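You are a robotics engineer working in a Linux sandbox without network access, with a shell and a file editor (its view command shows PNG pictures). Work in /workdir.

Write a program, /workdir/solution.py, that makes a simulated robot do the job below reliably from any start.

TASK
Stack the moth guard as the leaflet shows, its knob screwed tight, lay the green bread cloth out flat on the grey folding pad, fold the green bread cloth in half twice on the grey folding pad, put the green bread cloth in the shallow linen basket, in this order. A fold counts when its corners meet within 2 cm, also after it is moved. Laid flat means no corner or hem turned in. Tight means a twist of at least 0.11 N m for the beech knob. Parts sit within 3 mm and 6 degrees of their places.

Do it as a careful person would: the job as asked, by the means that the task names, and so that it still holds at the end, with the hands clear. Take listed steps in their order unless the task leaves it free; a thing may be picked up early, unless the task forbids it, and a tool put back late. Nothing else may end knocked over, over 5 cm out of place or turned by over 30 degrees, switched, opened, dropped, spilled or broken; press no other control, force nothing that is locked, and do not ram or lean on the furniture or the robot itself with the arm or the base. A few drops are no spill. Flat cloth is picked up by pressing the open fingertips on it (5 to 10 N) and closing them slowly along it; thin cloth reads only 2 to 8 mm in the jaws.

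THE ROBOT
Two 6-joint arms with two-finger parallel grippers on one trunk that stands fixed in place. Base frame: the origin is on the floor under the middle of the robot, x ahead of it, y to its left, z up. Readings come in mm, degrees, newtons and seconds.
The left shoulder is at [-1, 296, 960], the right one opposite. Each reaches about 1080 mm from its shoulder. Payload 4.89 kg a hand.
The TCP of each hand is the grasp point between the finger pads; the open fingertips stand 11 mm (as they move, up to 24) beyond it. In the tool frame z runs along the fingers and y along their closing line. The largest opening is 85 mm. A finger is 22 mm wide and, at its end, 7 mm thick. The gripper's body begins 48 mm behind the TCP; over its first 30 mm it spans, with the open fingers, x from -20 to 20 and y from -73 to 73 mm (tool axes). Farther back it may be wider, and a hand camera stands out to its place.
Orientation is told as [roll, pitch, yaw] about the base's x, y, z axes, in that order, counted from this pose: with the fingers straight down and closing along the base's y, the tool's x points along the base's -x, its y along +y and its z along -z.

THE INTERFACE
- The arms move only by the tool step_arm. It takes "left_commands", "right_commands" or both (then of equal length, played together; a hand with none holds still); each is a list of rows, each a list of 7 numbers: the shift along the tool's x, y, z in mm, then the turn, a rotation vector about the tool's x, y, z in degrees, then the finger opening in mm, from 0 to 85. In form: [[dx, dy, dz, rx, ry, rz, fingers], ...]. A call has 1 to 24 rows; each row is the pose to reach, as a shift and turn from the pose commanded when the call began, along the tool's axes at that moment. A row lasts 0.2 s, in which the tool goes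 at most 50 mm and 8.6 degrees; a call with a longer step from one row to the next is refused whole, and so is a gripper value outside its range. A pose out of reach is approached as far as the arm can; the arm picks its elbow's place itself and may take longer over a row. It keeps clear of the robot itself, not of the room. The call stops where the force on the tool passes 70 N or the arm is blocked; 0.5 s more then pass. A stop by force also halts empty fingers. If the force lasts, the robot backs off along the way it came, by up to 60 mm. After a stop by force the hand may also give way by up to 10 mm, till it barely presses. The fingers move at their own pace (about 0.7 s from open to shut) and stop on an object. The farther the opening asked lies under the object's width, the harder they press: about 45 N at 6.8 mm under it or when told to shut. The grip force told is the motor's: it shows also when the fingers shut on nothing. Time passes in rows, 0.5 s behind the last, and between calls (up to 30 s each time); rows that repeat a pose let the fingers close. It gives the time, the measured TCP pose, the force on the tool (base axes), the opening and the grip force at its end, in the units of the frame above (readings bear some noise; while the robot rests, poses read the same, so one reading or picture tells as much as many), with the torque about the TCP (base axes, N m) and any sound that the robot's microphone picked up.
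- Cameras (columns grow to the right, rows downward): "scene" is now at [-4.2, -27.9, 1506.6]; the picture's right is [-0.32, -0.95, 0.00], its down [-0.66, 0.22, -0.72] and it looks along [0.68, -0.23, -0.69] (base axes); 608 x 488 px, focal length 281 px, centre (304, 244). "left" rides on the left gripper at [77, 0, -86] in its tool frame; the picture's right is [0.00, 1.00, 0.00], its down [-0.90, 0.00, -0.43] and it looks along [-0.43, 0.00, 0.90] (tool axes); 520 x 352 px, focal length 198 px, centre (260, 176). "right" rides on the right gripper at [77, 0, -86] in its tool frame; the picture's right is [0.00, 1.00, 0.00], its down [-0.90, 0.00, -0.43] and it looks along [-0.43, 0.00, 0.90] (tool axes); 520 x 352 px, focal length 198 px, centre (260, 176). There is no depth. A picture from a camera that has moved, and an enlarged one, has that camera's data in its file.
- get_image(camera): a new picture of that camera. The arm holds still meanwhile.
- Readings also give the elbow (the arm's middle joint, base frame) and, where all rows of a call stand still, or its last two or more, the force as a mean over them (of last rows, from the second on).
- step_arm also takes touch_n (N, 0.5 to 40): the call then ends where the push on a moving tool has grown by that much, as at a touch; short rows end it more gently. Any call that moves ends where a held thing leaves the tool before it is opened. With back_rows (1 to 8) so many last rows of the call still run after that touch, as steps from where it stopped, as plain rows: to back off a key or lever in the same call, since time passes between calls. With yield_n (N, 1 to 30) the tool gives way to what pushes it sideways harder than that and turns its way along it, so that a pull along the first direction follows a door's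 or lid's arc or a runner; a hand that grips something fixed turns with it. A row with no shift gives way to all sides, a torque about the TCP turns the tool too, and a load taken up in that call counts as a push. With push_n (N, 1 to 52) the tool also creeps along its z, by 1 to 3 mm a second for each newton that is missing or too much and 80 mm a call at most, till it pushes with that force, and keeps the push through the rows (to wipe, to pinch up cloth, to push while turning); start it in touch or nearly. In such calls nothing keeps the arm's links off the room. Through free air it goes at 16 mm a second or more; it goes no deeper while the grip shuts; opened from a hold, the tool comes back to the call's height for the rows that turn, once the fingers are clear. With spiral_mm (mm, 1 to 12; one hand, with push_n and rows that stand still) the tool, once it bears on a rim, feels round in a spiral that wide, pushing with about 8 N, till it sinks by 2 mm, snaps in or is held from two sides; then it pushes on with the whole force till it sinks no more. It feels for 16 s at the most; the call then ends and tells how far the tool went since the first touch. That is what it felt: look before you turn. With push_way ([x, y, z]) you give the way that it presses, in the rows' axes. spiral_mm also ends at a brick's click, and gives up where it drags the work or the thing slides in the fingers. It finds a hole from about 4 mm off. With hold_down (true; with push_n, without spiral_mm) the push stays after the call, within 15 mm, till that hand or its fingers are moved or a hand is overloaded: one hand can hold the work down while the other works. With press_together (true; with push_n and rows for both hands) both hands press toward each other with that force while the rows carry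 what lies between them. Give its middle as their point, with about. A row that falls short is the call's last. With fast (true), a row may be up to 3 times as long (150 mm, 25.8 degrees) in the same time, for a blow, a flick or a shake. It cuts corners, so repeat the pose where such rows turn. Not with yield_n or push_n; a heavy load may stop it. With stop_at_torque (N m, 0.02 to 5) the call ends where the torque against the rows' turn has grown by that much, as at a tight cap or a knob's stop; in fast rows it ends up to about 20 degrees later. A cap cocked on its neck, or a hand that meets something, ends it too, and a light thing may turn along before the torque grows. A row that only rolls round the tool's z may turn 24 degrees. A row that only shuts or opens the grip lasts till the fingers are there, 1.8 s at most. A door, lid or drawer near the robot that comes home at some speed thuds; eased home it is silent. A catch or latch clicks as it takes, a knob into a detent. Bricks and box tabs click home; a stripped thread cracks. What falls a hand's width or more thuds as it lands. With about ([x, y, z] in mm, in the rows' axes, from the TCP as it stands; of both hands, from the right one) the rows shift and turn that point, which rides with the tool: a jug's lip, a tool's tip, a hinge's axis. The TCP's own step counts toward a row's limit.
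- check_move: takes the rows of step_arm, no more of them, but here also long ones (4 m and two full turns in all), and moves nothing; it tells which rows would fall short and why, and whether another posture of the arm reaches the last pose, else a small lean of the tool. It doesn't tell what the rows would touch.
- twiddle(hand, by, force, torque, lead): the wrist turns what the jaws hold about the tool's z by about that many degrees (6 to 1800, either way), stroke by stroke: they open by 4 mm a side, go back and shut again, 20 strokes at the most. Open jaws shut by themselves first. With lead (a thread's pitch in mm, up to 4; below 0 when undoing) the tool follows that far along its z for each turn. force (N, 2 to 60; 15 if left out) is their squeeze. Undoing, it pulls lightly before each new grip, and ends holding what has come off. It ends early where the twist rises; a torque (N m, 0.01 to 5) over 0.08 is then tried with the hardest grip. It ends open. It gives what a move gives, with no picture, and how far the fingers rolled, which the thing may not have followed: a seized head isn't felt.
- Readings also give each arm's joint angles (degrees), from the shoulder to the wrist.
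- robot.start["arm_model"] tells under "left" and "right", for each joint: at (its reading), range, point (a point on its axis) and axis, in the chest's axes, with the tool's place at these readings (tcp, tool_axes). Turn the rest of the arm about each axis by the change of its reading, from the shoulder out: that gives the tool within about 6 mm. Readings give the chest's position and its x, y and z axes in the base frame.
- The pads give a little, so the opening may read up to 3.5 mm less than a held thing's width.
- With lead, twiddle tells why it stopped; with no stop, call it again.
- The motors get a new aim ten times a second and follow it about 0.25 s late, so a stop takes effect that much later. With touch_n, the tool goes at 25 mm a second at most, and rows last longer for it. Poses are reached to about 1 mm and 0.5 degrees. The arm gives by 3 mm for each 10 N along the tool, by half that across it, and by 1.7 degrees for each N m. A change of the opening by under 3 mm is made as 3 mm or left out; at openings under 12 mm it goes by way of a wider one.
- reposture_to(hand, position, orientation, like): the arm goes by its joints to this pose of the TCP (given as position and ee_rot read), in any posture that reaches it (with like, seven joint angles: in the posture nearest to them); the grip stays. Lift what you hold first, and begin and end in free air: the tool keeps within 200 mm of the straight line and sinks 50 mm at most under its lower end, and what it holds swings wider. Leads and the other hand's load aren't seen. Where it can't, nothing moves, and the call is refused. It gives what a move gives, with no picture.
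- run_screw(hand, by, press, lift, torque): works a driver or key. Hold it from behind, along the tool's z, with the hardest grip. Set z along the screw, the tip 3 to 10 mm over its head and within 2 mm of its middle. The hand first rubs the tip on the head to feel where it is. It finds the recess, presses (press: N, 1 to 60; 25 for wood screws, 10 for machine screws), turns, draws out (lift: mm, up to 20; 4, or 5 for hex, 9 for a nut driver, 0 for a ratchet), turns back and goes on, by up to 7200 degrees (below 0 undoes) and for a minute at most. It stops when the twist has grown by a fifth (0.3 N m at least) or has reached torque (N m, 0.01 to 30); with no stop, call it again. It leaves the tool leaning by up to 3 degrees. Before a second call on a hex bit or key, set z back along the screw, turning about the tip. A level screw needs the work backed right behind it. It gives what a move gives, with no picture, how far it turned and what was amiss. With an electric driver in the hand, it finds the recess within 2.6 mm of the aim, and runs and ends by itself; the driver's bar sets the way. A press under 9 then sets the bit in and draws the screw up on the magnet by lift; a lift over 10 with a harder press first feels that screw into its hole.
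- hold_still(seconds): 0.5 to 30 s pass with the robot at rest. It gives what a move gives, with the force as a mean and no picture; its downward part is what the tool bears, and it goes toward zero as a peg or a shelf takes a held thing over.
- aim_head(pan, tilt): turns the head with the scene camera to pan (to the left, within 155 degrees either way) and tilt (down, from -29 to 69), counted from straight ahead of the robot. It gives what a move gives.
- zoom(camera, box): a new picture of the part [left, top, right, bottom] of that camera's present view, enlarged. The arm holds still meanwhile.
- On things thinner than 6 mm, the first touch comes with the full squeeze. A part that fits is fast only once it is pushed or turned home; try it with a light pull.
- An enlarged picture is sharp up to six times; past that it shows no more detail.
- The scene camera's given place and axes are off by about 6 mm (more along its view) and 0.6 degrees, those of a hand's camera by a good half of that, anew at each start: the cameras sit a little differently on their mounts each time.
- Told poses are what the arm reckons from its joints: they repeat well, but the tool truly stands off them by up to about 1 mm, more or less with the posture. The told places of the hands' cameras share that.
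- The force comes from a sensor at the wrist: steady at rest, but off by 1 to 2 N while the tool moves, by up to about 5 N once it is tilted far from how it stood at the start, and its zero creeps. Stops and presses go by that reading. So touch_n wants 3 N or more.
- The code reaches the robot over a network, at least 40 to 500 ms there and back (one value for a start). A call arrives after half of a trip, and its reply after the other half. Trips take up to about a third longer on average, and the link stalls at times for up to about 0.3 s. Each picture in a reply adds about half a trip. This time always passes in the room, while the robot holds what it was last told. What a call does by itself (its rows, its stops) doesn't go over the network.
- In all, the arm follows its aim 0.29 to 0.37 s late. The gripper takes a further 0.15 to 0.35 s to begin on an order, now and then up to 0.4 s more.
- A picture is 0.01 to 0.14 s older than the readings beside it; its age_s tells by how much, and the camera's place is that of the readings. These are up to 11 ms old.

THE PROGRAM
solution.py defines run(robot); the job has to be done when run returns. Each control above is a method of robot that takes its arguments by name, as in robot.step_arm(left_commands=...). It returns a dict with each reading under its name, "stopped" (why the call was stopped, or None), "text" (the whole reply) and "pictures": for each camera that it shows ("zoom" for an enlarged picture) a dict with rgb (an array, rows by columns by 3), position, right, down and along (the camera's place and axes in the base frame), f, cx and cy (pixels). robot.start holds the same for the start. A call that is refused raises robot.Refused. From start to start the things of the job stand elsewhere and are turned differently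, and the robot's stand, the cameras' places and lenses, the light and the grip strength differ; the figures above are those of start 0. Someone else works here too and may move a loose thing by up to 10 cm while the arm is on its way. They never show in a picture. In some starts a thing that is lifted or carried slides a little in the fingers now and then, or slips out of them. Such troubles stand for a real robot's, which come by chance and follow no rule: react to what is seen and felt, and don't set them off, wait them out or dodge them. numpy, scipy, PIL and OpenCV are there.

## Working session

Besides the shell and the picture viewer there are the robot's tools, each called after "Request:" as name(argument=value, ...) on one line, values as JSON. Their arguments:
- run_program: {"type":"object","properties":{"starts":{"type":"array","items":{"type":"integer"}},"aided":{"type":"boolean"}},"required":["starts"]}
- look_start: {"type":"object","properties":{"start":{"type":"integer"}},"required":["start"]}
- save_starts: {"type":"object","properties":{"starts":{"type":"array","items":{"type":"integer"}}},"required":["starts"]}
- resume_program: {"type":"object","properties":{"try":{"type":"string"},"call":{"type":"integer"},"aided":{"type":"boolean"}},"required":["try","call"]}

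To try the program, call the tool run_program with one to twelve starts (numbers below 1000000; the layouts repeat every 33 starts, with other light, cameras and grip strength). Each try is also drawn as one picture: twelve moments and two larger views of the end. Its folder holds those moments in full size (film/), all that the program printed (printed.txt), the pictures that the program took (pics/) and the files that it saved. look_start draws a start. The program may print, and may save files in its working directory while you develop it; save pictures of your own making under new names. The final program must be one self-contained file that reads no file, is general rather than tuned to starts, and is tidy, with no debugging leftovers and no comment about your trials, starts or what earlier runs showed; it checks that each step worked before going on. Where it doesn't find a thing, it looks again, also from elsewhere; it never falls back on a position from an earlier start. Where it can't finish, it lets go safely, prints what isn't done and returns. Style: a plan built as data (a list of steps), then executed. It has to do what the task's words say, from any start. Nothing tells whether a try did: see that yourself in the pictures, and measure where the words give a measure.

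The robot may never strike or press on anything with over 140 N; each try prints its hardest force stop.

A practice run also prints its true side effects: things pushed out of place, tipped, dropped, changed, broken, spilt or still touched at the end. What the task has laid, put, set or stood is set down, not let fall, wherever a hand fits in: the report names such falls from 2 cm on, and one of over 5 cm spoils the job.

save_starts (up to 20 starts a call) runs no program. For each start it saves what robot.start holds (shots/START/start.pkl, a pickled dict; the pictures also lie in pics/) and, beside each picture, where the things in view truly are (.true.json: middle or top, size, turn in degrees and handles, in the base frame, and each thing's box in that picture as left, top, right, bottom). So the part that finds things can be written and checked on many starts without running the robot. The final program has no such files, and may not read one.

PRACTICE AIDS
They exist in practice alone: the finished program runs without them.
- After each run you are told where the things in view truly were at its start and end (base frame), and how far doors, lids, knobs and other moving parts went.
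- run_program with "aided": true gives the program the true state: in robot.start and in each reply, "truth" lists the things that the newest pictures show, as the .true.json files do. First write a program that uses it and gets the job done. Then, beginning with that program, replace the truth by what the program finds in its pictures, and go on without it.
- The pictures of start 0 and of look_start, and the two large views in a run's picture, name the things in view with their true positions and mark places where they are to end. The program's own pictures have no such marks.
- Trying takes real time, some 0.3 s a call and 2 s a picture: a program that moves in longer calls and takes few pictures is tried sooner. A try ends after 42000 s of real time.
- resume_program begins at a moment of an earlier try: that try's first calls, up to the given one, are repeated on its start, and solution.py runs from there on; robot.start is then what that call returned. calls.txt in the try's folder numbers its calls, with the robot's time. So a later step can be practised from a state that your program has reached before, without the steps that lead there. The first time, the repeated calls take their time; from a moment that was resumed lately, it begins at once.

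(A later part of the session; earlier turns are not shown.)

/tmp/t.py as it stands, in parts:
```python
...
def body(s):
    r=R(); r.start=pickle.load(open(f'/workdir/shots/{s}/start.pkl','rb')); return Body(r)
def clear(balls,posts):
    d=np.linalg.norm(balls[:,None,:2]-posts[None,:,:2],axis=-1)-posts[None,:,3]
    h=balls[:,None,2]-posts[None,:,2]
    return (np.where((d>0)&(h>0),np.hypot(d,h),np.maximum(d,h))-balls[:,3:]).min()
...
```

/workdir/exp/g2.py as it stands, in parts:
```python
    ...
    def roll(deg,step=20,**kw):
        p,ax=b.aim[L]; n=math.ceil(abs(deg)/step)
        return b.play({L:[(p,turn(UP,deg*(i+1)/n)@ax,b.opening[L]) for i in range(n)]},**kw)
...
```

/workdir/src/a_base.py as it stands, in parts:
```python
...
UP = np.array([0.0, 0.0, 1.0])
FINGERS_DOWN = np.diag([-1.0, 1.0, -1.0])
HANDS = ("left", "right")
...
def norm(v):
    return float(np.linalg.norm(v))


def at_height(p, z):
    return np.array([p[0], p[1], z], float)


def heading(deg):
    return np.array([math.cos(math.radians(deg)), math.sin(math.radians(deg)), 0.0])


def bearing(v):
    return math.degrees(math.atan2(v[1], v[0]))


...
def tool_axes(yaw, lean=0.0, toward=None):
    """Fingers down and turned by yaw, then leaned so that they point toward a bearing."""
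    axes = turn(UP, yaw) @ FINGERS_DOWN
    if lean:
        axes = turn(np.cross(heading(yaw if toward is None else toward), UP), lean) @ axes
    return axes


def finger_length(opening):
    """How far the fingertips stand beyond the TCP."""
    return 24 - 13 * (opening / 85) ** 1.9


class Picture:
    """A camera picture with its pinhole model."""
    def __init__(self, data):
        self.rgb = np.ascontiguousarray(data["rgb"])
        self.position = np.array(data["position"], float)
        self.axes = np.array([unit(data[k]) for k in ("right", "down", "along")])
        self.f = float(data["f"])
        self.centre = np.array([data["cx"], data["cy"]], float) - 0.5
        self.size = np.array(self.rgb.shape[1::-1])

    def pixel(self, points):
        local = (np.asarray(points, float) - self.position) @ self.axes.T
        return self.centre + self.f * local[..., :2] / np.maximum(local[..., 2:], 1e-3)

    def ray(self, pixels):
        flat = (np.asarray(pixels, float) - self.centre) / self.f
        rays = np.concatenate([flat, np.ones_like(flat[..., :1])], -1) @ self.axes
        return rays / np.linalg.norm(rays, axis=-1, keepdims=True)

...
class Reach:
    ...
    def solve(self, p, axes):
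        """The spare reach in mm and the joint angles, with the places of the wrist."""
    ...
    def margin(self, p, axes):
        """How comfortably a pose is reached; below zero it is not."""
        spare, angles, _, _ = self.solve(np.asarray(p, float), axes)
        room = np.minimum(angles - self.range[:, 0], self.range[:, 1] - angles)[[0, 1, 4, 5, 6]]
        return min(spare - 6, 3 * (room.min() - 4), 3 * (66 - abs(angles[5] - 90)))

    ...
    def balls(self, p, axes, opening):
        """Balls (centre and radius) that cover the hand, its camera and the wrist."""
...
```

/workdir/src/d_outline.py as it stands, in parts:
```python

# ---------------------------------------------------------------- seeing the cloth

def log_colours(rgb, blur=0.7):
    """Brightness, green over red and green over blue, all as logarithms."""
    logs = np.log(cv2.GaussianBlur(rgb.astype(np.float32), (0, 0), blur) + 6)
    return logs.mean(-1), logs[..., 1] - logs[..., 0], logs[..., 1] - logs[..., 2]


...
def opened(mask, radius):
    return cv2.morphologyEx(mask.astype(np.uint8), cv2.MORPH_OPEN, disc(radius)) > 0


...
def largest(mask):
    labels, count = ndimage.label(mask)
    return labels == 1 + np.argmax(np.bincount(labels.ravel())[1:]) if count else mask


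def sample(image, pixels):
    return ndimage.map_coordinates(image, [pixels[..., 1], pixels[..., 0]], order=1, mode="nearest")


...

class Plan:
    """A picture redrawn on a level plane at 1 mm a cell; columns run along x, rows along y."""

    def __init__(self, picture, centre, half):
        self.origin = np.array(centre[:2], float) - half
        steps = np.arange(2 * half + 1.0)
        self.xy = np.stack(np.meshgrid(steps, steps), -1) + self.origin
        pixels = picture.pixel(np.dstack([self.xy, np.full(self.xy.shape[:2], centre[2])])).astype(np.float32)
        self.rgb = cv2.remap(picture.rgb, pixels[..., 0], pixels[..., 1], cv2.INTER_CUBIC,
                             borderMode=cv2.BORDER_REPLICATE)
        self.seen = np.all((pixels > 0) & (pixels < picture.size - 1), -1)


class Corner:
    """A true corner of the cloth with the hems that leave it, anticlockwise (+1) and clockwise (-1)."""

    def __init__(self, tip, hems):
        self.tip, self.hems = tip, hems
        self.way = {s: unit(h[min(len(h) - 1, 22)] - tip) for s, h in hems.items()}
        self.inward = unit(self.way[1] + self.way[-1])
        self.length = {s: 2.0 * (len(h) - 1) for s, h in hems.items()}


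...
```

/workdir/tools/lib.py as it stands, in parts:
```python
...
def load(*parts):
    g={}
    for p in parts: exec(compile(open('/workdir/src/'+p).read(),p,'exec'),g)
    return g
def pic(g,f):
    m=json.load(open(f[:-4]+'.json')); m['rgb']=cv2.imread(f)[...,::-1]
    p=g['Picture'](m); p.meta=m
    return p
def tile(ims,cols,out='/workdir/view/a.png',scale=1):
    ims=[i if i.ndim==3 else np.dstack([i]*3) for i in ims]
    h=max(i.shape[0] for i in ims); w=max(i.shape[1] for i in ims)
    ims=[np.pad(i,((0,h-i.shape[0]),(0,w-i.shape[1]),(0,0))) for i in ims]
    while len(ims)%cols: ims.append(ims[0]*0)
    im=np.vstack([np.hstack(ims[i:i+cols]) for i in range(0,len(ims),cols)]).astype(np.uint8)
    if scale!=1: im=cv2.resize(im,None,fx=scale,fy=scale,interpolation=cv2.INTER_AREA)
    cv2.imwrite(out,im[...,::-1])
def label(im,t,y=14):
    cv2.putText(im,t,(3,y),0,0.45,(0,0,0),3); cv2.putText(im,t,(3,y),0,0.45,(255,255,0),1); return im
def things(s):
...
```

```bash
cd /workdir && cat runs/013_start12/log.txt | sed 's/\.0\b//g; s/, /,/g' | cut -c1-250
```

```text
[ 363|1|384s] start [802.4,89.5,909.1] 50.50 F [-1,-0.8,0.2] M [-0.01,0.07,-0.01] w 27.60 [802,89,892] y33 t0 [802,89,821] y18 t0 rel 15.00
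[ 377|2|387s] more [803.4,89.7,908.6] 26.40 F [1,1,8] M [0.07,0.02,0.03] w 27.60 [803,90,892] y13 t0 [804,90,821] y9 t0 rel 4.00
[ 377|2|387s] {'left_mean force': [0.52,0.47,7.87]}
[ 393|3|390s] more [803.9,89.9,908.3] 2.50 F [0.5,-0.3,8.5] M [-0.01,-0.06,0.12] w 27.10 [804,90,892] y-8 t0 [804,90,821] y-10 t0 rel 2.00
[ 393|3|390s] {'left_mean force': [0.01,0.23,8.04]}
[ 409|4|392s] more [804.1,90.1,907.9] -21.30 F [0,-0.2,8.3] M [0.02,-0.06,0.09] w 27.10 [804,90,892] y-31 t0 [804,90,821] y-32 t0 rel 1.00
[ 409|4|392s] {'left_mean force': [0.07,-0.11,7.87]}
[ 427|5|395s] more [803.8,89.8,907.7] -45.40 F [0.5,0.2,6.7] M [-0.01,-0.05,0.06] w 27.60 [804,90,892] y-54 t0 [804,90,821] y-55 t0 rel 1.00
[ 427|5|395s] {'left_mean force': [0.07,-0.11,7.37]}
[ 444|6|397s] more [803.9,89.6,907.5] -69.20 F [0.3,-0.8,8.2] M [0.05,-0.05,0.08] w 27.60 [804,89,892] y-78 t0 [804,89,821] y-77 t0 rel -1.00
[ 444|6|397s] {'left_mean force': [0.48,-0.52,8.04]}
[ 460|7|400s] more [803.8,89.8,907.5] -93.50 F [-1.6,0.1,8.5] M [0.08,-0.09,0.06] w 27.60 [804,90,892] y-101 t0 [804,90,821] y-101 t0 rel 0.00
[ 460|7|400s] {'left_mean force': [-1.09,-0.05,7.98]}
[ 478|8|402s] more [803.9,89.6,907.2] -117.20 F [-0.2,-0.5,8.7] M [0.03,-0.04,0.08] w 27.60 [804,89,892] y-125 t0 [804,89,821] y-124 t0 rel -1.00
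[ 478|8|402s] {'left_mean force': [-0.46,-0.53,8.05]}
[ 495|9|405s] more [803.7,89.7,907] -141.50 F [0.2,-0.9,8.2] M [0.03,-0.03,0.09] w 27.60 [804,90,892] y-149 t0 [804,90,821] y-147 t0 rel -2.00
[ 495|9|405s] {'left_mean force': [0.39,-0.76,7.83]}
[ 512|10|407s] more [803.5,89.7,906.5] -165.40 F [0.5,-0.1,6.9] M [-0.03,0.08,0.07] w 27.60 [803,90,892] y-172 t0 [803,90,821] y-170 t0 rel -2.00
[ 512|10|407s] {'left_mean force': [0.17,-0.36,7.49]}
[ 520|11|409s] open [803.7,89.7,906.5] -165.50 F [0,0.2,-0.2] M [-0.03,0,0] w 42.00 [803,90,892] y-172 t0 [803,90,821] y-171 t0 rel -1.00
[ 521|12|409s] [{'name': 'beech knob','centre': [803,90,892],'size': [28,28,23],'yaw': -172,'tilt': 0,'foot_top_z': [880,903]}]
[ 573|13|423s] tw [803.7,89.9,906.7] -164.40 F [0.5,-0.1,0.2] M [0.01,0.08,0.01] w 41.30 [804,90,892] y128 t0 [804,90,821] y130 t0 rel -2.00
[ 573|13|423s] .1,1237]
right_position: [450,-560.3,1100.1]
right_ee_rot: [0.1,0,-0.1]
right_wrist_force: [-0.4,-0.2,0]
right_mean force: [-0.56,-0.14,0.04]
right_moment: [0.03,-0.07,0]
right_grip_width: 85.2
right_grip_force: 0.2
right_joint angles: [-38.7,-13.4,0,108,94.5,89.9,-38.5]
right_elbow: [-13,-353,1372.9]
chest position: [-0,-0,960.1]
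chest axes: [[1,0,0],[0,1,0],[0,0,1]]
head pan,tilt: [-8.7,43.9]
fingers rolled: 60
strokes: 1
```

```bash
cd /workdir
cat > /tmp/t2.py <<'E'
exec(open('/tmp/t.py').read().split("if __name__")[0])
for s in [0,3,5,9,12,21,28]:
    b=body(s); T=things(s); rc=b.reach['right']; f=T['moth guard foot'][0]; zb=f['foot_top_z'][0]; z0=zb-9; fc=np.array(f['centre']); H=f['size'][2]; k=H/142
    cl=T['green bread cloth'][0]
    posts=np.array([[*fc[:2],zb+H-9,24.5*k],[*cl['centre'][:2],cl['top_z']-10,90]])
    print(s,round(bearing(fc-rc.base)))
    for name,low,d in(('foot',2,65*k),('rng1',15*k,48*k),('rng2',44*k,48*k),('rng3',78*k,48*k)):
      for sg in(1,-1):
        row=''
        for tw in range(-60,131,5):
            best=-99
            for lean in range(40,92,4):
                ax=tool_axes(tw+(180 if sg<0 else 0),sg*lean)
                p=at_height(fc,zb+low)-ax@np.array([11*sg,0,finger_length(d)-(2 if name=='foot' else 6)])
                m=rc.margin(p,ax); B=rc.balls(p,ax,min(85,d+16))
                c=clear(B,posts); t=(B[:,2]-B[:,3])[B[:,3]>15].min()-z0
                Bf=B*[1,1,-1,1]; kb=zb+H-9
                l=clear(Bf,np.array([[*fc[:2],-kb,33],[*fc[:2],-kb-40,62],[*fc[:2],-kb-95,108]]))
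                best=max(best,min(m,c,t,l))
            row+='.' if best<0 else str(min(9,int(best/2)))
        print('  ',name,'below' if sg>0 else 'above',row)
E
python3 /tmp/t2.py
```

```text
0 23
   foot below 01111111111111111111111111111111111100.
   foot above 22232221..............02222211000122244
   rng1 below .......................................
   rng1 above .......................................
   rng2 below .......................................
   rng2 above .......................................
   rng3 below ..................................000..
   rng3 above ..................................000..
3 34
   foot below ..0111111111111111111111111111111111111
   foot above .222232221...............12222.......0.
   rng1 below .......................................
   rng1 above .......................................
   rng2 below .......................................
   rng2 above .......................................
   rng3 below .......................................
   rng3 above .......................................
5 39
   foot below ....000000000000000000000000000000000..
   foot above ....3333320...............0230.....0...
   rng1 below .......................................
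   rng1 above .......................................
   rng2 below .......................................
   rng2 above .......................................
   rng3 below .......................................
   rng3 above .......................................
9 23
   foot below 00000000000000000000000000000000000000.
   foot above 11131111..............0111111111111341.
   rng1 below .......................................
   rng1 above .......................................
   rng2 below .......................................
   rng2 above .......................................
   rng3 below ..................................00...
   rng3 above ..................................00...
12 35
   foot below ..01111111111111..........01111111111..
   foot above ..22232221.......................222...
   rng1 below .......................................
   rng1 above .......................................
   rng2 below .......................................
   rng2 above .......................................
   rng3 below .......................................
   rng3 above .......................................
21 30
   foot below .00000000000000000000000000000000000...
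   foot above .11131111...............0110...........
   rng1 below .......................................
   rng1 above .......................................
   rng2 below .......................................
   rng2 above .......................................
   rng3 below .......................................
   rng3 above .......................................
28 34
   foot below ..0000000000000000000000000000000000...
   foot above ..12232221...............02222100..0...
   rng1 below .......................................
   rng1 above .......................................
   rng2 below .......................................
   rng2 above .......................................
   rng3 below .......................................
   rng3 above .......................................
```

```bash
cd /workdir
cat > /tmp/cal.py <<'E'
import sys; sys.path.insert(0,'/workdir/tools')
from lib import *
import time,itertools
g=load('a_base.py','d_outline.py'); globals().update(g)
def feats(p,centre,half=380):
    plan=Plan(p,centre,half)
    grey=cv2.createCLAHE(2.0,(4,4)).apply(cv2.cvtColor(plan.rgb,cv2.COLOR_RGB2GRAY))
    k,d=cv2.SIFT_create(1500,contrastThreshold=0.02).detectAndCompute(grey,ndimage.binary_erosion(plan.seen,iterations=8).astype(np.uint8))
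    pts=np.array([[*x.pt,centre[2]] for x in k])+[*plan.origin,0]
    r=pts-p.position
    return r/np.linalg.norm(r,axis=1,keepdims=True),d
def calib(pics,centre):
    F=[feats(p,centre) for p in pics]
    rows=[]
    for i,j in itertools.combinations(range(len(pics)),2):
        m=cv2.BFMatcher().knnMatch(F[i][1],F[j][1],2)
        m=[a for a,b in m if a.distance<0.8*b.distance]
        rows+=[(i,j,pics[i].axes@F[i][0][a.queryIdx],pics[j].axes@F[j][0][a.trainIdx]) for a in m]
    I,J,A,B=map(np.array,zip(*rows))
    AX=np.array([p.axes for p in pics]); P=np.array([p.position for p in pics])
    def miss(x):
        R=Rotation.from_rotvec(x[3:],degrees=True).as_matrix()
        pos=P+x[:3]@AX
        a=np.einsum('ni,nij->nj',A@R.T,AX[I]); b=np.einsum('ni,nij->nj',B@R.T,AX[J])
        n=np.cross(a,b); n/=np.linalg.norm(n,axis=1,keepdims=True)
        return ((pos[I]-pos[J])*n).sum(1)
    x=np.zeros(6)
    for gate,sc in((20,3),(5,1),(2,0.4)):
        ok=np.abs(miss(x))<gate
        r=least_squares(lambda x:np.r_[miss(x)[ok],x/[8,8,12,.8,.8,.8]],x,loss='soft_l1',f_scale=sc); x=r.x
    cov=np.linalg.inv(r.jac.T@r.jac)*np.mean(miss(x)[ok]**2)
    print(x.round(2),'sd',np.sqrt(np.diag(cov)).round(2),ok.sum(),len(ok),'med',np.median(np.abs(miss(x)[ok])).round(2),[int(((I==i)&(J==j)&ok).sum()) for i,j in itertools.combinations(range(len(pics)),2)])
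    return x
for s in(0,3,12):
    d=f'/workdir/runs/010_start{s}/'; c=np.array(things(s)['moth guard board'][0]['centre'])+[0,-100,10]
    for pat in('l','lz'):
        t=time.time()
        calib([pic(g,f) for f in sorted(glob.glob(d+f'p0[01]*_{pat}.png'))],c)
    print(time.time()-t)
E
python3 /tmp/cal.py
```

```text
[-2.27 -1.85  5.67 -0.01  0.15 -0.01] sd [0.36 0.36 1.67 0.04 0.06 0.09] 220 512 med 0.64 [34, 40, 38, 21, 64, 23]
[-2.55 -1.34  4.23  0.03  0.24 -0.19] sd [0.87 0.53 1.85 0.08 0.12 0.12] 230 500 med 0.62 [32, 48, 44, 29, 51, 26]
0.4866926670074463
[ 1.63  3.09 -1.57 -0.12 -0.4   0.08] sd [0.61 0.22 1.79 0.01 0.08 0.1 ] 164 649 med 0.64 [30, 24, 25, 8, 61, 16]
[-3.36  4.26  4.1   0.13  0.27  0.4 ] sd [1.17 0.55 2.08 0.09 0.14 0.19] 158 453 med 0.47 [17, 34, 55, 13, 32, 7]
0.4872620105743408
[-1.67  2.21 -0.58  0.58  0.04 -0.03] sd [0.38 0.26 1.2  0.02 0.05 0.08] 203 620 med 0.57 [21, 37, 33, 11, 83, 18]
[-1.43  2.93  1.99  0.69 -0.02 -0.01] sd [0.85 0.55 1.67 0.08 0.12 0.16] 169 518 med 0.63 [25, 37, 33, 14, 54, 6]
0.5303893089294434
```

```bash
cd /workdir && python3 - <<'E'
s=open('src/d_outline.py').read()
a=s.index('def log_colours'); b=s.index('class Corner')
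open('src/d_outline.py','w').write(s[:a]+s[b:])
open('src/c_see.py','w').write('''

# ---------------------------------------------------------------- seeing

'''+s[a:s.index('class Plan')]+'''def blurred(image, sigma):
    return cv2.GaussianBlur(np.asarray(image, np.float32), (0, 0), sigma)


def slopes(image, sigma):
    """The steps of an image along its columns and rows, scaled so that an edge gives its height."""
    down, across = np.gradient(blurred(image, sigma))
    return 2.5 * sigma * across, 2.5 * sigma * down


def tint(rgb, name):
    """How strongly each pixel has a colour."""
    light, over_red, over_blue = log_colours(rgb)
    return {"red": -over_red + 0.6 * np.minimum(over_blue, 0), "purple": -over_blue - 0.4 * np.maximum(over_red, 0),
            "yellow": over_blue - over_red / 2, "brown": over_blue / 2 - over_red, "dark": -light,
            "green": np.minimum(over_red + 0.45 * over_blue, 2 * over_blue + 0.45 * over_red + 0.1),
            "slate": -np.log(blurred(rgb.max(-1), 0.7) + 6)}[name]


class Plan:
    """A picture redrawn on a level plane; columns run along x, rows along y."""

    def __init__(self, picture, centre, half, cell=1.0):
        self.origin, self.z, self.cell = np.array(centre[:2], float) - half, centre[2], cell
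        steps = np.arange(0, 2 * half + cell / 2, cell)
        self.xy = np.stack(np.meshgrid(steps, steps), -1) + self.origin
        pixels = picture.pixel(np.dstack([self.xy, np.full(self.xy.shape[:2], self.z)])).astype(np.float32)
        coarse = 0.4 * cell * picture.f / norm(picture.position - centre)
        rgb = cv2.GaussianBlur(picture.rgb, (0, 0), coarse) if coarse > 0.6 else picture.rgb
        self.rgb = cv2.remap(rgb, pixels[..., 0], pixels[..., 1], cv2.INTER_CUBIC, borderMode=cv2.BORDER_REPLICATE)
        self.seen = cv2.remap(picture.free.astype(np.uint8), pixels[..., 0], pixels[..., 1], cv2.INTER_NEAREST) > 0

    def point(self, row, column):
        return np.array([*(self.origin + self.cell * np.array([column, row])), self.z])


def table_height(pictures, centre, heights):
    """The height of the level plane on which the pictures agree best."""
    scores = []
    for z in heights:
        plans = [Plan(picture, at_height(centre, z), 480, 5.0) for picture in pictures]
        edges = []
        for plan in plans:
            steps = np.dstack([s for channel in log_colours(plan.rgb) for s in slopes(channel, 1.5)])
            inside = ndimage.binary_erosion(plan.seen, iterations=4)[..., None]
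            edges.append(inside * steps / (np.linalg.norm(steps, axis=-1, keepdims=True) + 0.15))
        scores.append(sum((a * b).sum() for k, a in enumerate(edges) for b in edges[:k]))
    return float(heights[np.argmax(scores)])


class Square:
    """A square on the table that has more of a colour than what is round it."""

    def __init__(self, picture, near, within, sides, colour):
        plan = Plan(picture, near, within + 0.72 * sides[1], 3.0)
        image, size = tint(plan.rgb, colour), len(plan.rgb)
        inside = ndimage.binary_erosion(plan.seen, iterations=3).astype(np.float32)
        allowed = np.linalg.norm(plan.xy - near[:2], axis=-1) < within
        self.score = -1.0
        for yaw in np.arange(-45, 45, 1.0):
            spin = cv2.getRotationMatrix2D(((size - 1) / 2,) * 2, yaw, 1)
            dx, dy = slopes(cv2.warpAffine(image, spin, (size, size), borderMode=cv2.BORDER_REPLICATE), 1.0)
            weight = cv2.warpAffine(inside, spin, (size, size)) / (np.hypot(dx, dy) + 0.15)
            for half in range(int(sides[0] / 6), int(sides[1] / 6) + 1):
                ends, flanks = cv2.blur(dx * weight, (1, 2 * half + 1)), cv2.blur(dy * weight, (2 * half + 1, 1))
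                score = (np.roll(ends, half, 1) - np.roll(ends, -half, 1)
                         + np.roll(flanks, half, 0) - np.roll(flanks, -half, 0)) * allowed / 4
                row, column = np.unravel_index(np.argmax(score), score.shape)
                if score[row, column] > self.score:
                    self.score, self.yaw, self.half = float(score[row, column]), yaw, 3.0 * half
                    self.centre = plan.point(*(cv2.invertAffineTransform(spin) @ [column, row, 1])[::-1])
        self.x, self.y = heading(self.yaw), heading(self.yaw + 90)

    def at(self, x, y, z=0.0):
        return self.centre + x * self.x + y * self.y + z * UP

    def local(self, points):
        return (np.asarray(points)[..., :2] - self.centre[:2]) @ np.array([self.x[:2], self.y[:2]]).T


def round_things(picture, near, within, cell, radii, colour):
    """Circles on a level plane as (score, centre, radius), the plainest first; any edge counts without a colour."""
    plan = Plan(picture, near, within + radii[1] + 4 * cell, cell)
    inside = ndimage.binary_erosion(plan.seen, iterations=2)
    if colour:
        dx, dy = slopes(tint(plan.rgb, colour), 1.3)
        field, order = -(dx + 1j * dy) / (np.hypot(dx, dy) + 0.1), 1
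    else:
        steps = [dx + 1j * dy for dx, dy in (slopes(channel, 1.1) for channel in log_colours(plan.rgb))]
        field, order = sum(s * s for s in steps) / (sum(np.abs(s) ** 2 for s in steps) + 0.07 ** 2), 2
    field = field * inside
    sizes, scores = np.arange(radii[0], radii[1] + 0.01, 0.7 * cell), []
    for radius in sizes / cell:
        span = np.arange(-int(radius) - 2, int(radius) + 3)
        offset = span + 1j * span[:, None]
        rim = np.maximum(0, 1 - np.abs(np.abs(offset) - radius))
        kernel = rim / rim.sum() * np.exp(1j * order * np.angle(offset))
        scores.append(sum(cv2.filter2D(part(field).astype(np.float32), -1, part(kernel).astype(np.float32))
                          for part in (np.real, np.imag)))
    best, which = np.max(scores, 0), np.argmax(scores, 0)
    peaks = (best == ndimage.maximum_filter(best, int(2.4 * radii[0] / cell) | 1)) & (best > 0.2)
    found = []
    for row, column in np.argwhere(peaks & (np.linalg.norm(plan.xy - near[:2], axis=-1) < within)):
        fine = [(a - c) / (2 * (a - 2 * b + c) - 1e-9)
                for a, b, c in (best[row - 1:row + 2, column], best[row, column - 1:column + 2])]
        found.append((float(best[row, column]), plan.point(row + fine[0], column + fine[1]), sizes[which[row, column]]))
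    return sorted(found, key=lambda circle: -circle[0])


def fingertip_rays(picture, tips):
    """The rays to the dark fingertips that a hand's camera shows near two given points."""
    light, rays = log_colours(picture.rgb)[0], []
    for tip in tips:
        scale = picture.f / ((tip - picture.position) @ picture.axes[2])
        grid = np.arange(-16, 16, 0.1)
        patch = sample(light, picture.pixel(tip) + scale * np.stack(np.meshgrid(grid, grid), -1))
        ground, finger = np.median(patch[:30]), np.percentile(patch[-30:], 12)
        dark = largest(opened(patch < np.logaddexp(ground, finger) - math.log(2) - 0.1, 8))
        top = np.argmax(dark.sum(1) > 35)
        middle = np.flatnonzero(dark[top + 8]).mean()
        rays.append(picture.ray(picture.pixel(tip) + scale * (0.1 * np.array([middle, top]) - 16)))
    return rays
''')
s=open('src/a_base.py').read()
s=s.replace('''        self.size = np.array(self.rgb.shape[1::-1])
''','''        self.size = np.array(self.rgb.shape[1::-1])
        self.free = np.ones(self.rgb.shape[:2], bool)
''')
open('src/a_base.py','w').write(s)
E
cat > /tmp/t3.py <<'E'
import sys; sys.path.insert(0,'/workdir/tools')
from lib import *
import time
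g=load('a_base.py','c_see.py'); globals().update(g)
E=[];ims=[]
for s in list(range(33))+[33,44,57,66,77,90,110,1001]:
    st=pickle.load(open(f'/workdir/shots/{s}/start.pkl','rb'))
    P={k:Picture(v) for k,v in st['pictures'].items()}
    for h in HANDS: P[h].free[205:]=False
    c=(np.array(st['left_position'])+st['right_position'])/2+[200,0,0]
    t=time.time(); z=table_height(list(P.values()),c,np.arange(560,940,8.))
    z0=things(s)['moth guard foot'][0]['foot_top_z'][0]-8.5
    print(s,int(z-z0),[round(st[h+'_position'][2]-z0) for h in HANDS],round(P['left'].f),round(P['scene'].f),end=' | ')
print(time.time()-t)
E
python3 /tmp/t3.py
```

```text
0 -14 [290, 351] 198 281 | 1 0 [308, 352] 198 230 | 2 8 [309, 361] 198 269 | 3 -2 [332, 326] 198 258 | 4 -43 [301, 273] 198 248 | 5 -19 [370, 308] 198 273 | 6 -3 [374, 280] 198 237 | 7 1 [312, 303] 198 314 | 8 0 [356, 334] 198 288 | 9 10 [364, 290] 198 240 | 10 -6 [374, 318] 198 260 | 11 18 [369, 354] 198 304 | 12 -6 [349, 294] 198 265 | 13 6 [340, 361] 198 231 | 14 5 [357, 332] 198 267 | 15 -186 [296, 301] 198 233 | 16 -2 [275, 284] 198 271 | 17 -2 [309, 276] 198 228 | 18 6 [350, 285] 198 310 | 19 -31 [369, 269] 198 299 | 20 -9 [294, 287] 198 239 | 21 -3 [308, 301] 198 311 | 22 -12 [374, 372] 198 266 | 23 12 [288, 270] 198 231 | 24 -15 [296, 281] 198 245 | 25 -13 [350, 328] 198 278 | 26 3 [271, 328] 198 268 | 27 -22 [376, 304] 198 301 | 28 2 [323, 283] 198 294 | 29 -8 [344, 286] 198 278 | 30 -7 [294, 269] 198 288 | 31 -4 [427, 336] 198 230 | 32 -2 [373, 304] 198 275 | 33 -6 [358, 333] 198 252 | 44 2 [279, 358] 198 259 | 57 -15 [288, 293] 198 273 | 66 -6 [311, 320] 198 243 | 77 10 [324, 346] 198 293 | 90 0 [315, 363] 198 236 | 110 -5 [361, 353] 198 302 | 1001 10 [281, 274] 198 280 | 0.5569179058074951
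```

```bash
cd /workdir && cat > /tmp/t4.py <<'E'
import sys; sys.path.insert(0,'/workdir/tools')
from lib import *
import time
np.set_printoptions(precision=1,suppress=True)
g=load('a_base.py','c_see.py'); globals().update(g)
def pose(p,h='left'):
    st=p.meta['state']; return np.array(st[h+'_position']),Rotation.from_euler('xyz',st[h+'_ee_rot'],degrees=True).as_matrix()@FINGERS_DOWN,st[h+'_grip_width']
def meet(points,rays):
    M=[np.eye(3)-np.outer(r,r) for r in rays]
    return np.linalg.solve(sum(M),sum(m@p for m,p in zip(M,points)))
for s in(0,3,12):
    d=f'/workdir/runs/010_start{s}/'
    offs=[]
    for f in sorted(glob.glob(d+'p*_l*.png')):
        p=pic(g,f); t,ax,w=pose(p)
        if ax[2,2]>-0.9 or p.meta['state']['left_grip_force']>2 or w<30: continue
        tips=[t+ax@[11,sg*(w/2+3.5),finger_length(w)] for sg in(1,-1)]
        px=p.pixel(tips)
        if px.min()<10 or (px>p.size-12).any(): continue
        try: o=ax.T@(meet(tips,fingertip_rays(p,tips))-p.position)
        except Exception as e: continue
        print(s,f[-11:],w,o); offs.append(o)
    off=np.median(offs,0)
    E=[];E2=[]
    for f in sorted(glob.glob(d+'p*_lz.png')):
        p=pic(g,f); t,ax,w=pose(p); p.position=p.position+ax@off
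        if ax[2,2]<-0.7 or p.f<700: continue
        c=[x for x in p.meta['truth'] if x['name'][-4:] in('ring','sule')]
        if not c: continue
        x=min(c,key=lambda x:norm(x['centre']-t)); top=np.array(x['centre'])+UP*x['size'][2]/2
        t0=time.time(); r=round_things(p,top+[3,-2,0],12,0.4,(17,30),'red' if 'ring' in x['name'] else 'purple')
        (E if p.f>800 else E2).append([*(r[0][1]-top)[:2],2*r[0][2]-x['size'][0],r[0][0]*10])
    print('held',np.mean(E,0),np.std(E,0),'hover',np.mean(E2,0),np.std(E2,0),time.time()-t0)
E
python3 /tmp/t4.py
```

```text
0 /p005_l.png 85.2 [ 0.6 -1.5  5.1]
0 p006_lz.png 85.2 [ 0.2 -1.5  5.2]
0 /p010_l.png 85.2 [ 0.4 -2.7  6.3]
0 p011_lz.png 85.2 [-9.1 -6.3 13. ]
0 /p015_l.png 85.2 [ 5.1 -1.4  1.5]
0 p016_lz.png 85.2 [ 3.4 -0.4  3.1]
0 /p128_l.png 65.6 [ 1.4 -1.5  4.1]
0 /p184_l.png 66.0 [ 6.6 -1.5 -1.4]
0 p231_lz.png 48.8 [-2.6 -6.7 16.9]
held [ 0.7 -1.1 -1.1  6.1] [0.3 0.3 0.2 0.8] hover [ 0.7 -1.  -0.8  7.8] [0.3 0.2 0.4 0.3] 0.23981833457946777
3 /p005_l.png 85.2 [-2.1  0.2  1.9]
3 p006_lz.png 85.2 [-2.3  0.2  1.9]
3 /p010_l.png 85.2 [-0.7  1.5 -0.3]
3 p011_lz.png 85.2 [-0.5  1.7 -0.6]
3 /p015_l.png 85.2 [ 1.2  0.3 -2.7]
3 p016_lz.png 85.2 [ 1.4  0.2 -3.2]
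3 /p082_l.png 65.2 [-2.3  0.4  0.2]
3 /p138_l.png 65.5 [ 3.3  0.7 -5.8]
3 /p194_l.png 65.2 [ 3.1  0.3 -5.8]
3 /p227_l.png 45.6 [ 5.4  0.3 -7. ]
3 p229_lz.png 48.8 [ 5.8  0.4 -8.9]
3 p235_lz.png 47.5 [-2.5  0.3  0.2]
3 /p246_l.png 41.5 [ -2.7   5.3 -13.8]
held [-0.1 -0.2  0.4  6.2] [0.3 0.4 0.3 0.5] hover [-0.3 -0.3  0.1  7.7] [0.3 0.4 0.4 0.3] 0.24234557151794434
12 /p005_l.png 85.2 [ 0.9 -1.7  2.2]
12 p006_lz.png 85.2 [ 0.7 -1.8  2.2]
12 /p010_l.png 85.2 [ 1.7 -1.4  1.7]
12 p011_lz.png 85.2 [ 1.2 -1.4  1.7]
12 /p015_l.png 85.2 [ 3.2 -2.5 -0.4]
12 p016_lz.png 85.2 [ 2.9 -2.8 -0.7]
12 /p174_l.png 65.5 [ 1.  -2.   0.3]
12 p209_lz.png 46.3 [-3.5 -6.8 14.2]
12 p215_lz.png 48.5 [ 0.8 -1.8 -0.6]
12 /p226_l.png 41.5 [  0.2   5.3 -15.8]
held [ 0.6 -0.6 -0.7  6.7] [0.3 0.3 0.2 0.6] hover [ 0.5 -0.3 -0.6  7.8] [0.4 0.2 0.1 0.5] 0.2578723430633545
```

```bash
cd /workdir && cat > /tmp/t5.py <<'E'
exec(open('/tmp/t4.py').read().split("for s in(0")[0])
ims=[]
for s,n in((3,'p006_lz'),(3,'p011_lz'),(3,'p016_lz'),(3,'p229_lz'),(3,'p235_lz'),(0,'p016_lz')):
    p=pic(g,f'/workdir/runs/010_start{s}/{n}.png'); t,ax,w=pose(p)
    for sg in(-1,1):
        tip=t+ax@[11,sg*(w/2+3.5),finger_length(w)]
        scale=p.f/((tip-p.position)@p.axes[2]); grid=np.arange(-16,16,0.1)
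        px=(p.pixel(tip)+scale*np.stack(np.meshgrid(grid,grid),-1)).astype(np.float32)
        im=cv2.remap(p.rgb,px[...,0],px[...,1],cv2.INTER_CUBIC); im=(255*(im/255)**0.6).astype(np.uint8)
        cv2.drawMarker(im,(160,160),(255,0,0),0,9,1); ims.append(label(im,f'{s} {n}'))
tile(ims,6,scale=0.75)
E
python3 /tmp/t5.py
```

```text
(no output)
```

View /workdir/view/a.png

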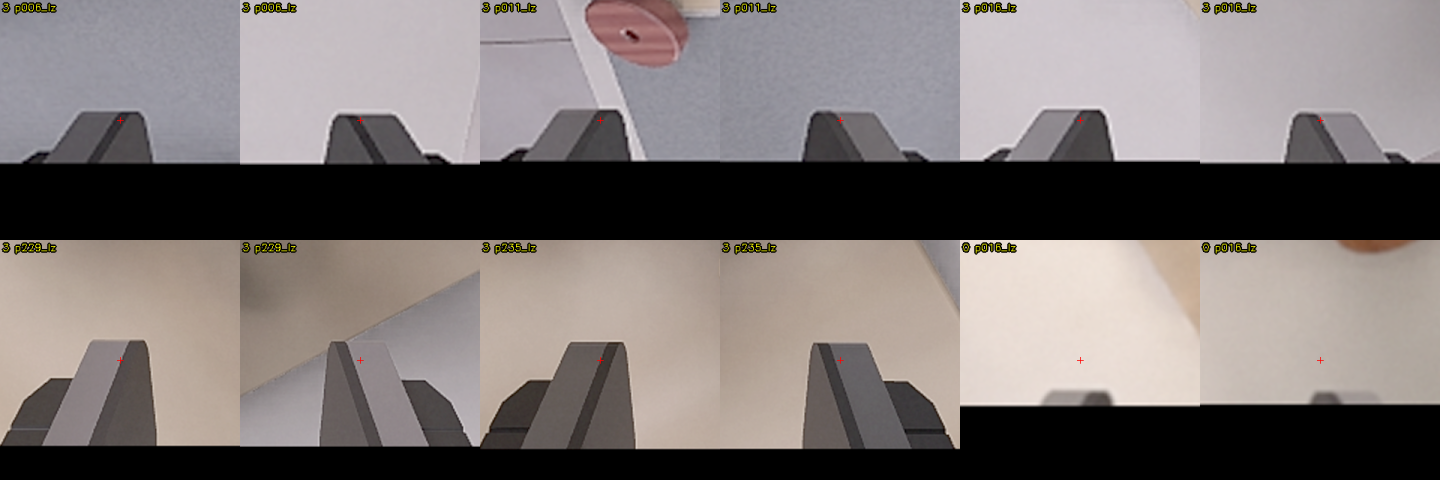

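```bash
cd /workdir && python3 - <<'E'
s=open('src/c_see.py').read()
s=s[:s.index('def fingertip_rays')]+'''def camera_offset(views):
    """How far a hand's camera sits off its told place, in tool axes, from the edges of the dark finger pads."""
    edges = []
    for picture, (p, axes), width in views:
        light, tip = log_colours(picture.rgb)[0], finger_length(width)
        marks = []
        for side in (1, -1):
            y = side * width / 2
            marks += [((x, y, tip), (0, -side, 0)) for x in np.linspace(-10, 10, 12)]
            marks += [((-11, y, tip - back), (0, -side, 0)) for back in np.linspace(2, 22, 12)]
            marks += [((11, y + side * out, tip), (0, 0, 1.3)) for out in np.linspace(0.5, 5, 10)]
        points, outward = np.array(marks).transpose(1, 0, 2)
        edges.append((picture, light, axes, p + points @ axes.T, outward @ axes.T))
    best = np.zeros(3)
    for span, count in ((14.0, 29), (1.5, 16)):
        steps = np.linspace(-span, span, count)
        offsets = best + np.stack(np.meshgrid(steps, steps, steps), -1).reshape(-1, 3)
        score = 0
        for picture, light, axes, points, outward in edges:
            moved = points - (offsets @ axes.T)[:, None]
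            outside, inside = (np.exp(sample(light, picture.pixel(moved + s * outward))) for s in (0.5, -0.5))
            score = score + np.tanh((outside - inside) / 70).mean(1)
        best = offsets[np.argmax(score)]
    return best
'''
open('src/c_see.py','w').write(s)
s=open('/tmp/t4.py').read()
a=s.index("    offs=[]"); b=s.index("    E=[];E2")
s=s[:a]+'''    V=[]
    for f in sorted(glob.glob(d+'p*_l.png')):
        p=pic(g,f); t,ax,w=pose(p)
        if p.meta['state']['left_grip_force']>2 or w<44: continue
        v=(p,(t,ax),w); print(s,f[-10:],w,camera_offset([v]))
        if w>80: V.append(v)
    t0=time.time(); off=camera_offset(V[:3]); print(off,time.time()-t0)
'''+s[b:]
open('/tmp/t4.py','w').write(s)
E
python3 /tmp/t4.py
```

```text
0 p005_l.png 85.2 [ 0.1 -1.3  5.1]
0 p010_l.png 85.2 [ 0.5 -1.5  5.1]
0 p015_l.png 85.2 [ 0.9 -1.3  5.1]
0 p018_l.png 85.2 [-0.5 -1.7  3.5]
0 p022_l.png 85.2 [ 0.5 -1.3  4.7]
0 p128_l.png 65.6 [ 0.5 -1.3  4.5]
0 p184_l.png 66.0 [ 0.5 -1.5  3.5]
0 p223_l.png 46.8 [ 0.5 -1.7  3.5]
[ 0.5 -1.5  4.9] 0.6345832347869873
held [ 0.5 -0.9 -1.1  6.1] [0.3 0.3 0.2 0.9] hover [ 0.6 -0.8 -0.8  7.8] [0.3 0.2 0.4 0.4] 0.23624014854431152
3 p005_l.png 85.2 [-2.7  0.5  1.7]
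3 p010_l.png 85.2 [-2.5  0.5  0.7]
3 p015_l.png 85.2 [-2.3  0.5  1.1]
3 p018_l.png 85.2 [-3.5  0.5 -0.3]
3 p022_l.png 85.2 [-3.5  0.3 -0.5]
3 p082_l.png 65.2 [-2.9  0.7  0.5]
3 p138_l.png 65.5 [-2.5  0.7 -0.1]
3 p194_l.png 65.2 [-2.3  0.3 -0.7]
3 p227_l.png 45.6 [-2.7  0.3  0.1]
[-2.3  0.3  0.9] 0.603909969329834
held [ 0.3 -0.9 -0.8  6.2] [0.3 0.4 0.1 0.5] hover [ 0.2 -1.1 -0.7  7.7] [0.3 0.4 0.3 0.3] 0.23805475234985352
12 p005_l.png 85.2 [-0.1 -1.5  2.5]
12 p010_l.png 85.2 [ 0.7 -1.5  1.5]
12 p015_l.png 85.2 [ 0.9 -1.3  0.9]
12 p018_l.png 85.2 [-0.7 -1.5  0.1]
12 p022_l.png 85.2 [ 0.3 -1.7  2.1]
12 p174_l.png 65.5 [ 0.3 -1.9  0.5]
12 p207_l.png 46.3 [-0.1 -2.1  1.1]
[ 0.5 -1.5  1.7] 0.5792069435119629
held [ 0.4 -0.8 -0.9  6.7] [0.3 0.3 0.3 0.5] hover [ 0.3 -0.5 -0.9  7.8] [0.4 0.2 0.4 0.5] 0.2446610927581787
```

```bash
cd /workdir && cat > /tmp/t6.py <<'E'
import sys; sys.path.insert(0,'/workdir/tools')
from lib import *
import time
np.set_printoptions(precision=1,suppress=True)
g=load('a_base.py','c_see.py'); globals().update(g)
K={'cedar ring':('red',(21,30),16),'lavender capsule':('purple',(18,26),20),'beech knob':(None,(12,19),21),'moth guard foot':('dark',(29,41),16)}
ims=[]
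for s in list(range(33))+[33,44,57,66,77,90,110,1001]:
    st=pickle.load(open(f'/workdir/shots/{s}/start.pkl','rb')); T=things(s)
    p=Picture(st['pictures']['left']); p.free[212:]=False; p.free[:300,200:320]=True
    z0=T['moth guard foot'][0]['foot_top_z'][0]-8.5; bc=np.array(T['moth guard board'][0]['centre'])
    out=f'{s:4d}'
    for n,(col,rad,h) in K.items():
        F=round_things(p,at_height(bc,z0+h),240,1.5,rad,col)
        vis=[x for x in T[n] if Plan(p,np.array(x['centre']),rad[1],4).seen.all()]
        hit=[max([f[0] for f in F if norm((f[1]-x['centre'])[:2])<16],default=0) for x in vis]
        fp=max([f[0] for f in F if min(norm((f[1]-x['centre'])[:2])-(0 if m==n else 22) for m in(K if n[-4:] in('knob','foot') else [n]) for x in T[m])>=16],default=0)
        out+=f' | {n[-4:]} {min(hit,default=-1):5.2f} fp {fp:.2f}'
    print(out)
    k=Plan(p,np.array(T['beech knob'][0]['centre']),35,0.5)
    if k.seen.mean()>0.7: ims.append(label(k.rgb.copy(),str(s)))
tile(ims,9)
E
python3 /tmp/t6.py
```

```text
   0 | ring  0.67 fp 0.29 | sule  0.66 fp 0.32 | knob -1.00 fp 0.36 | foot -1.00 fp 0.29
   1 | ring  0.71 fp 0.27 | sule  0.68 fp 0.24 | knob -1.00 fp 0.52 | foot -1.00 fp 0.25
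   2 | ring  0.59 fp 0.22 | sule  0.70 fp 0.28 | knob -1.00 fp 0.43 | foot -1.00 fp 0.00
   3 | ring  0.73 fp 0.27 | sule  0.72 fp 0.48 | knob  0.66 fp 0.47 | foot  0.80 fp 0.30
   4 | ring  0.74 fp 0.34 | sule  0.72 fp 0.41 | knob -1.00 fp 0.38 | foot -1.00 fp 0.00
   5 | ring  0.74 fp 0.29 | sule  0.71 fp 0.34 | knob  0.65 fp 0.71 | foot  0.70 fp 0.26
   6 | ring  0.64 fp 0.22 | sule  0.72 fp 0.35 | knob  0.75 fp 0.40 | foot -1.00 fp 0.30
   7 | ring  0.64 fp 0.28 | sule  0.71 fp 0.29 | knob  0.43 fp 0.51 | foot  0.69 fp 0.28
   8 | ring  0.66 fp 0.25 | sule  0.00 fp 0.69 | knob  0.72 fp 0.56 | foot  0.75 fp 0.31Traceback (most recent call last):
  File "/tmp/t6.py", line 11, in <module>
    z0=T['moth guard foot'][0]['foot_top_z'][0]-8.5; bc=np.array(T['moth guard board'][0]['centre'])
                                                                 ~^^^^^^^^^^^^^^^^^^^^
KeyError: 'moth guard board'
```

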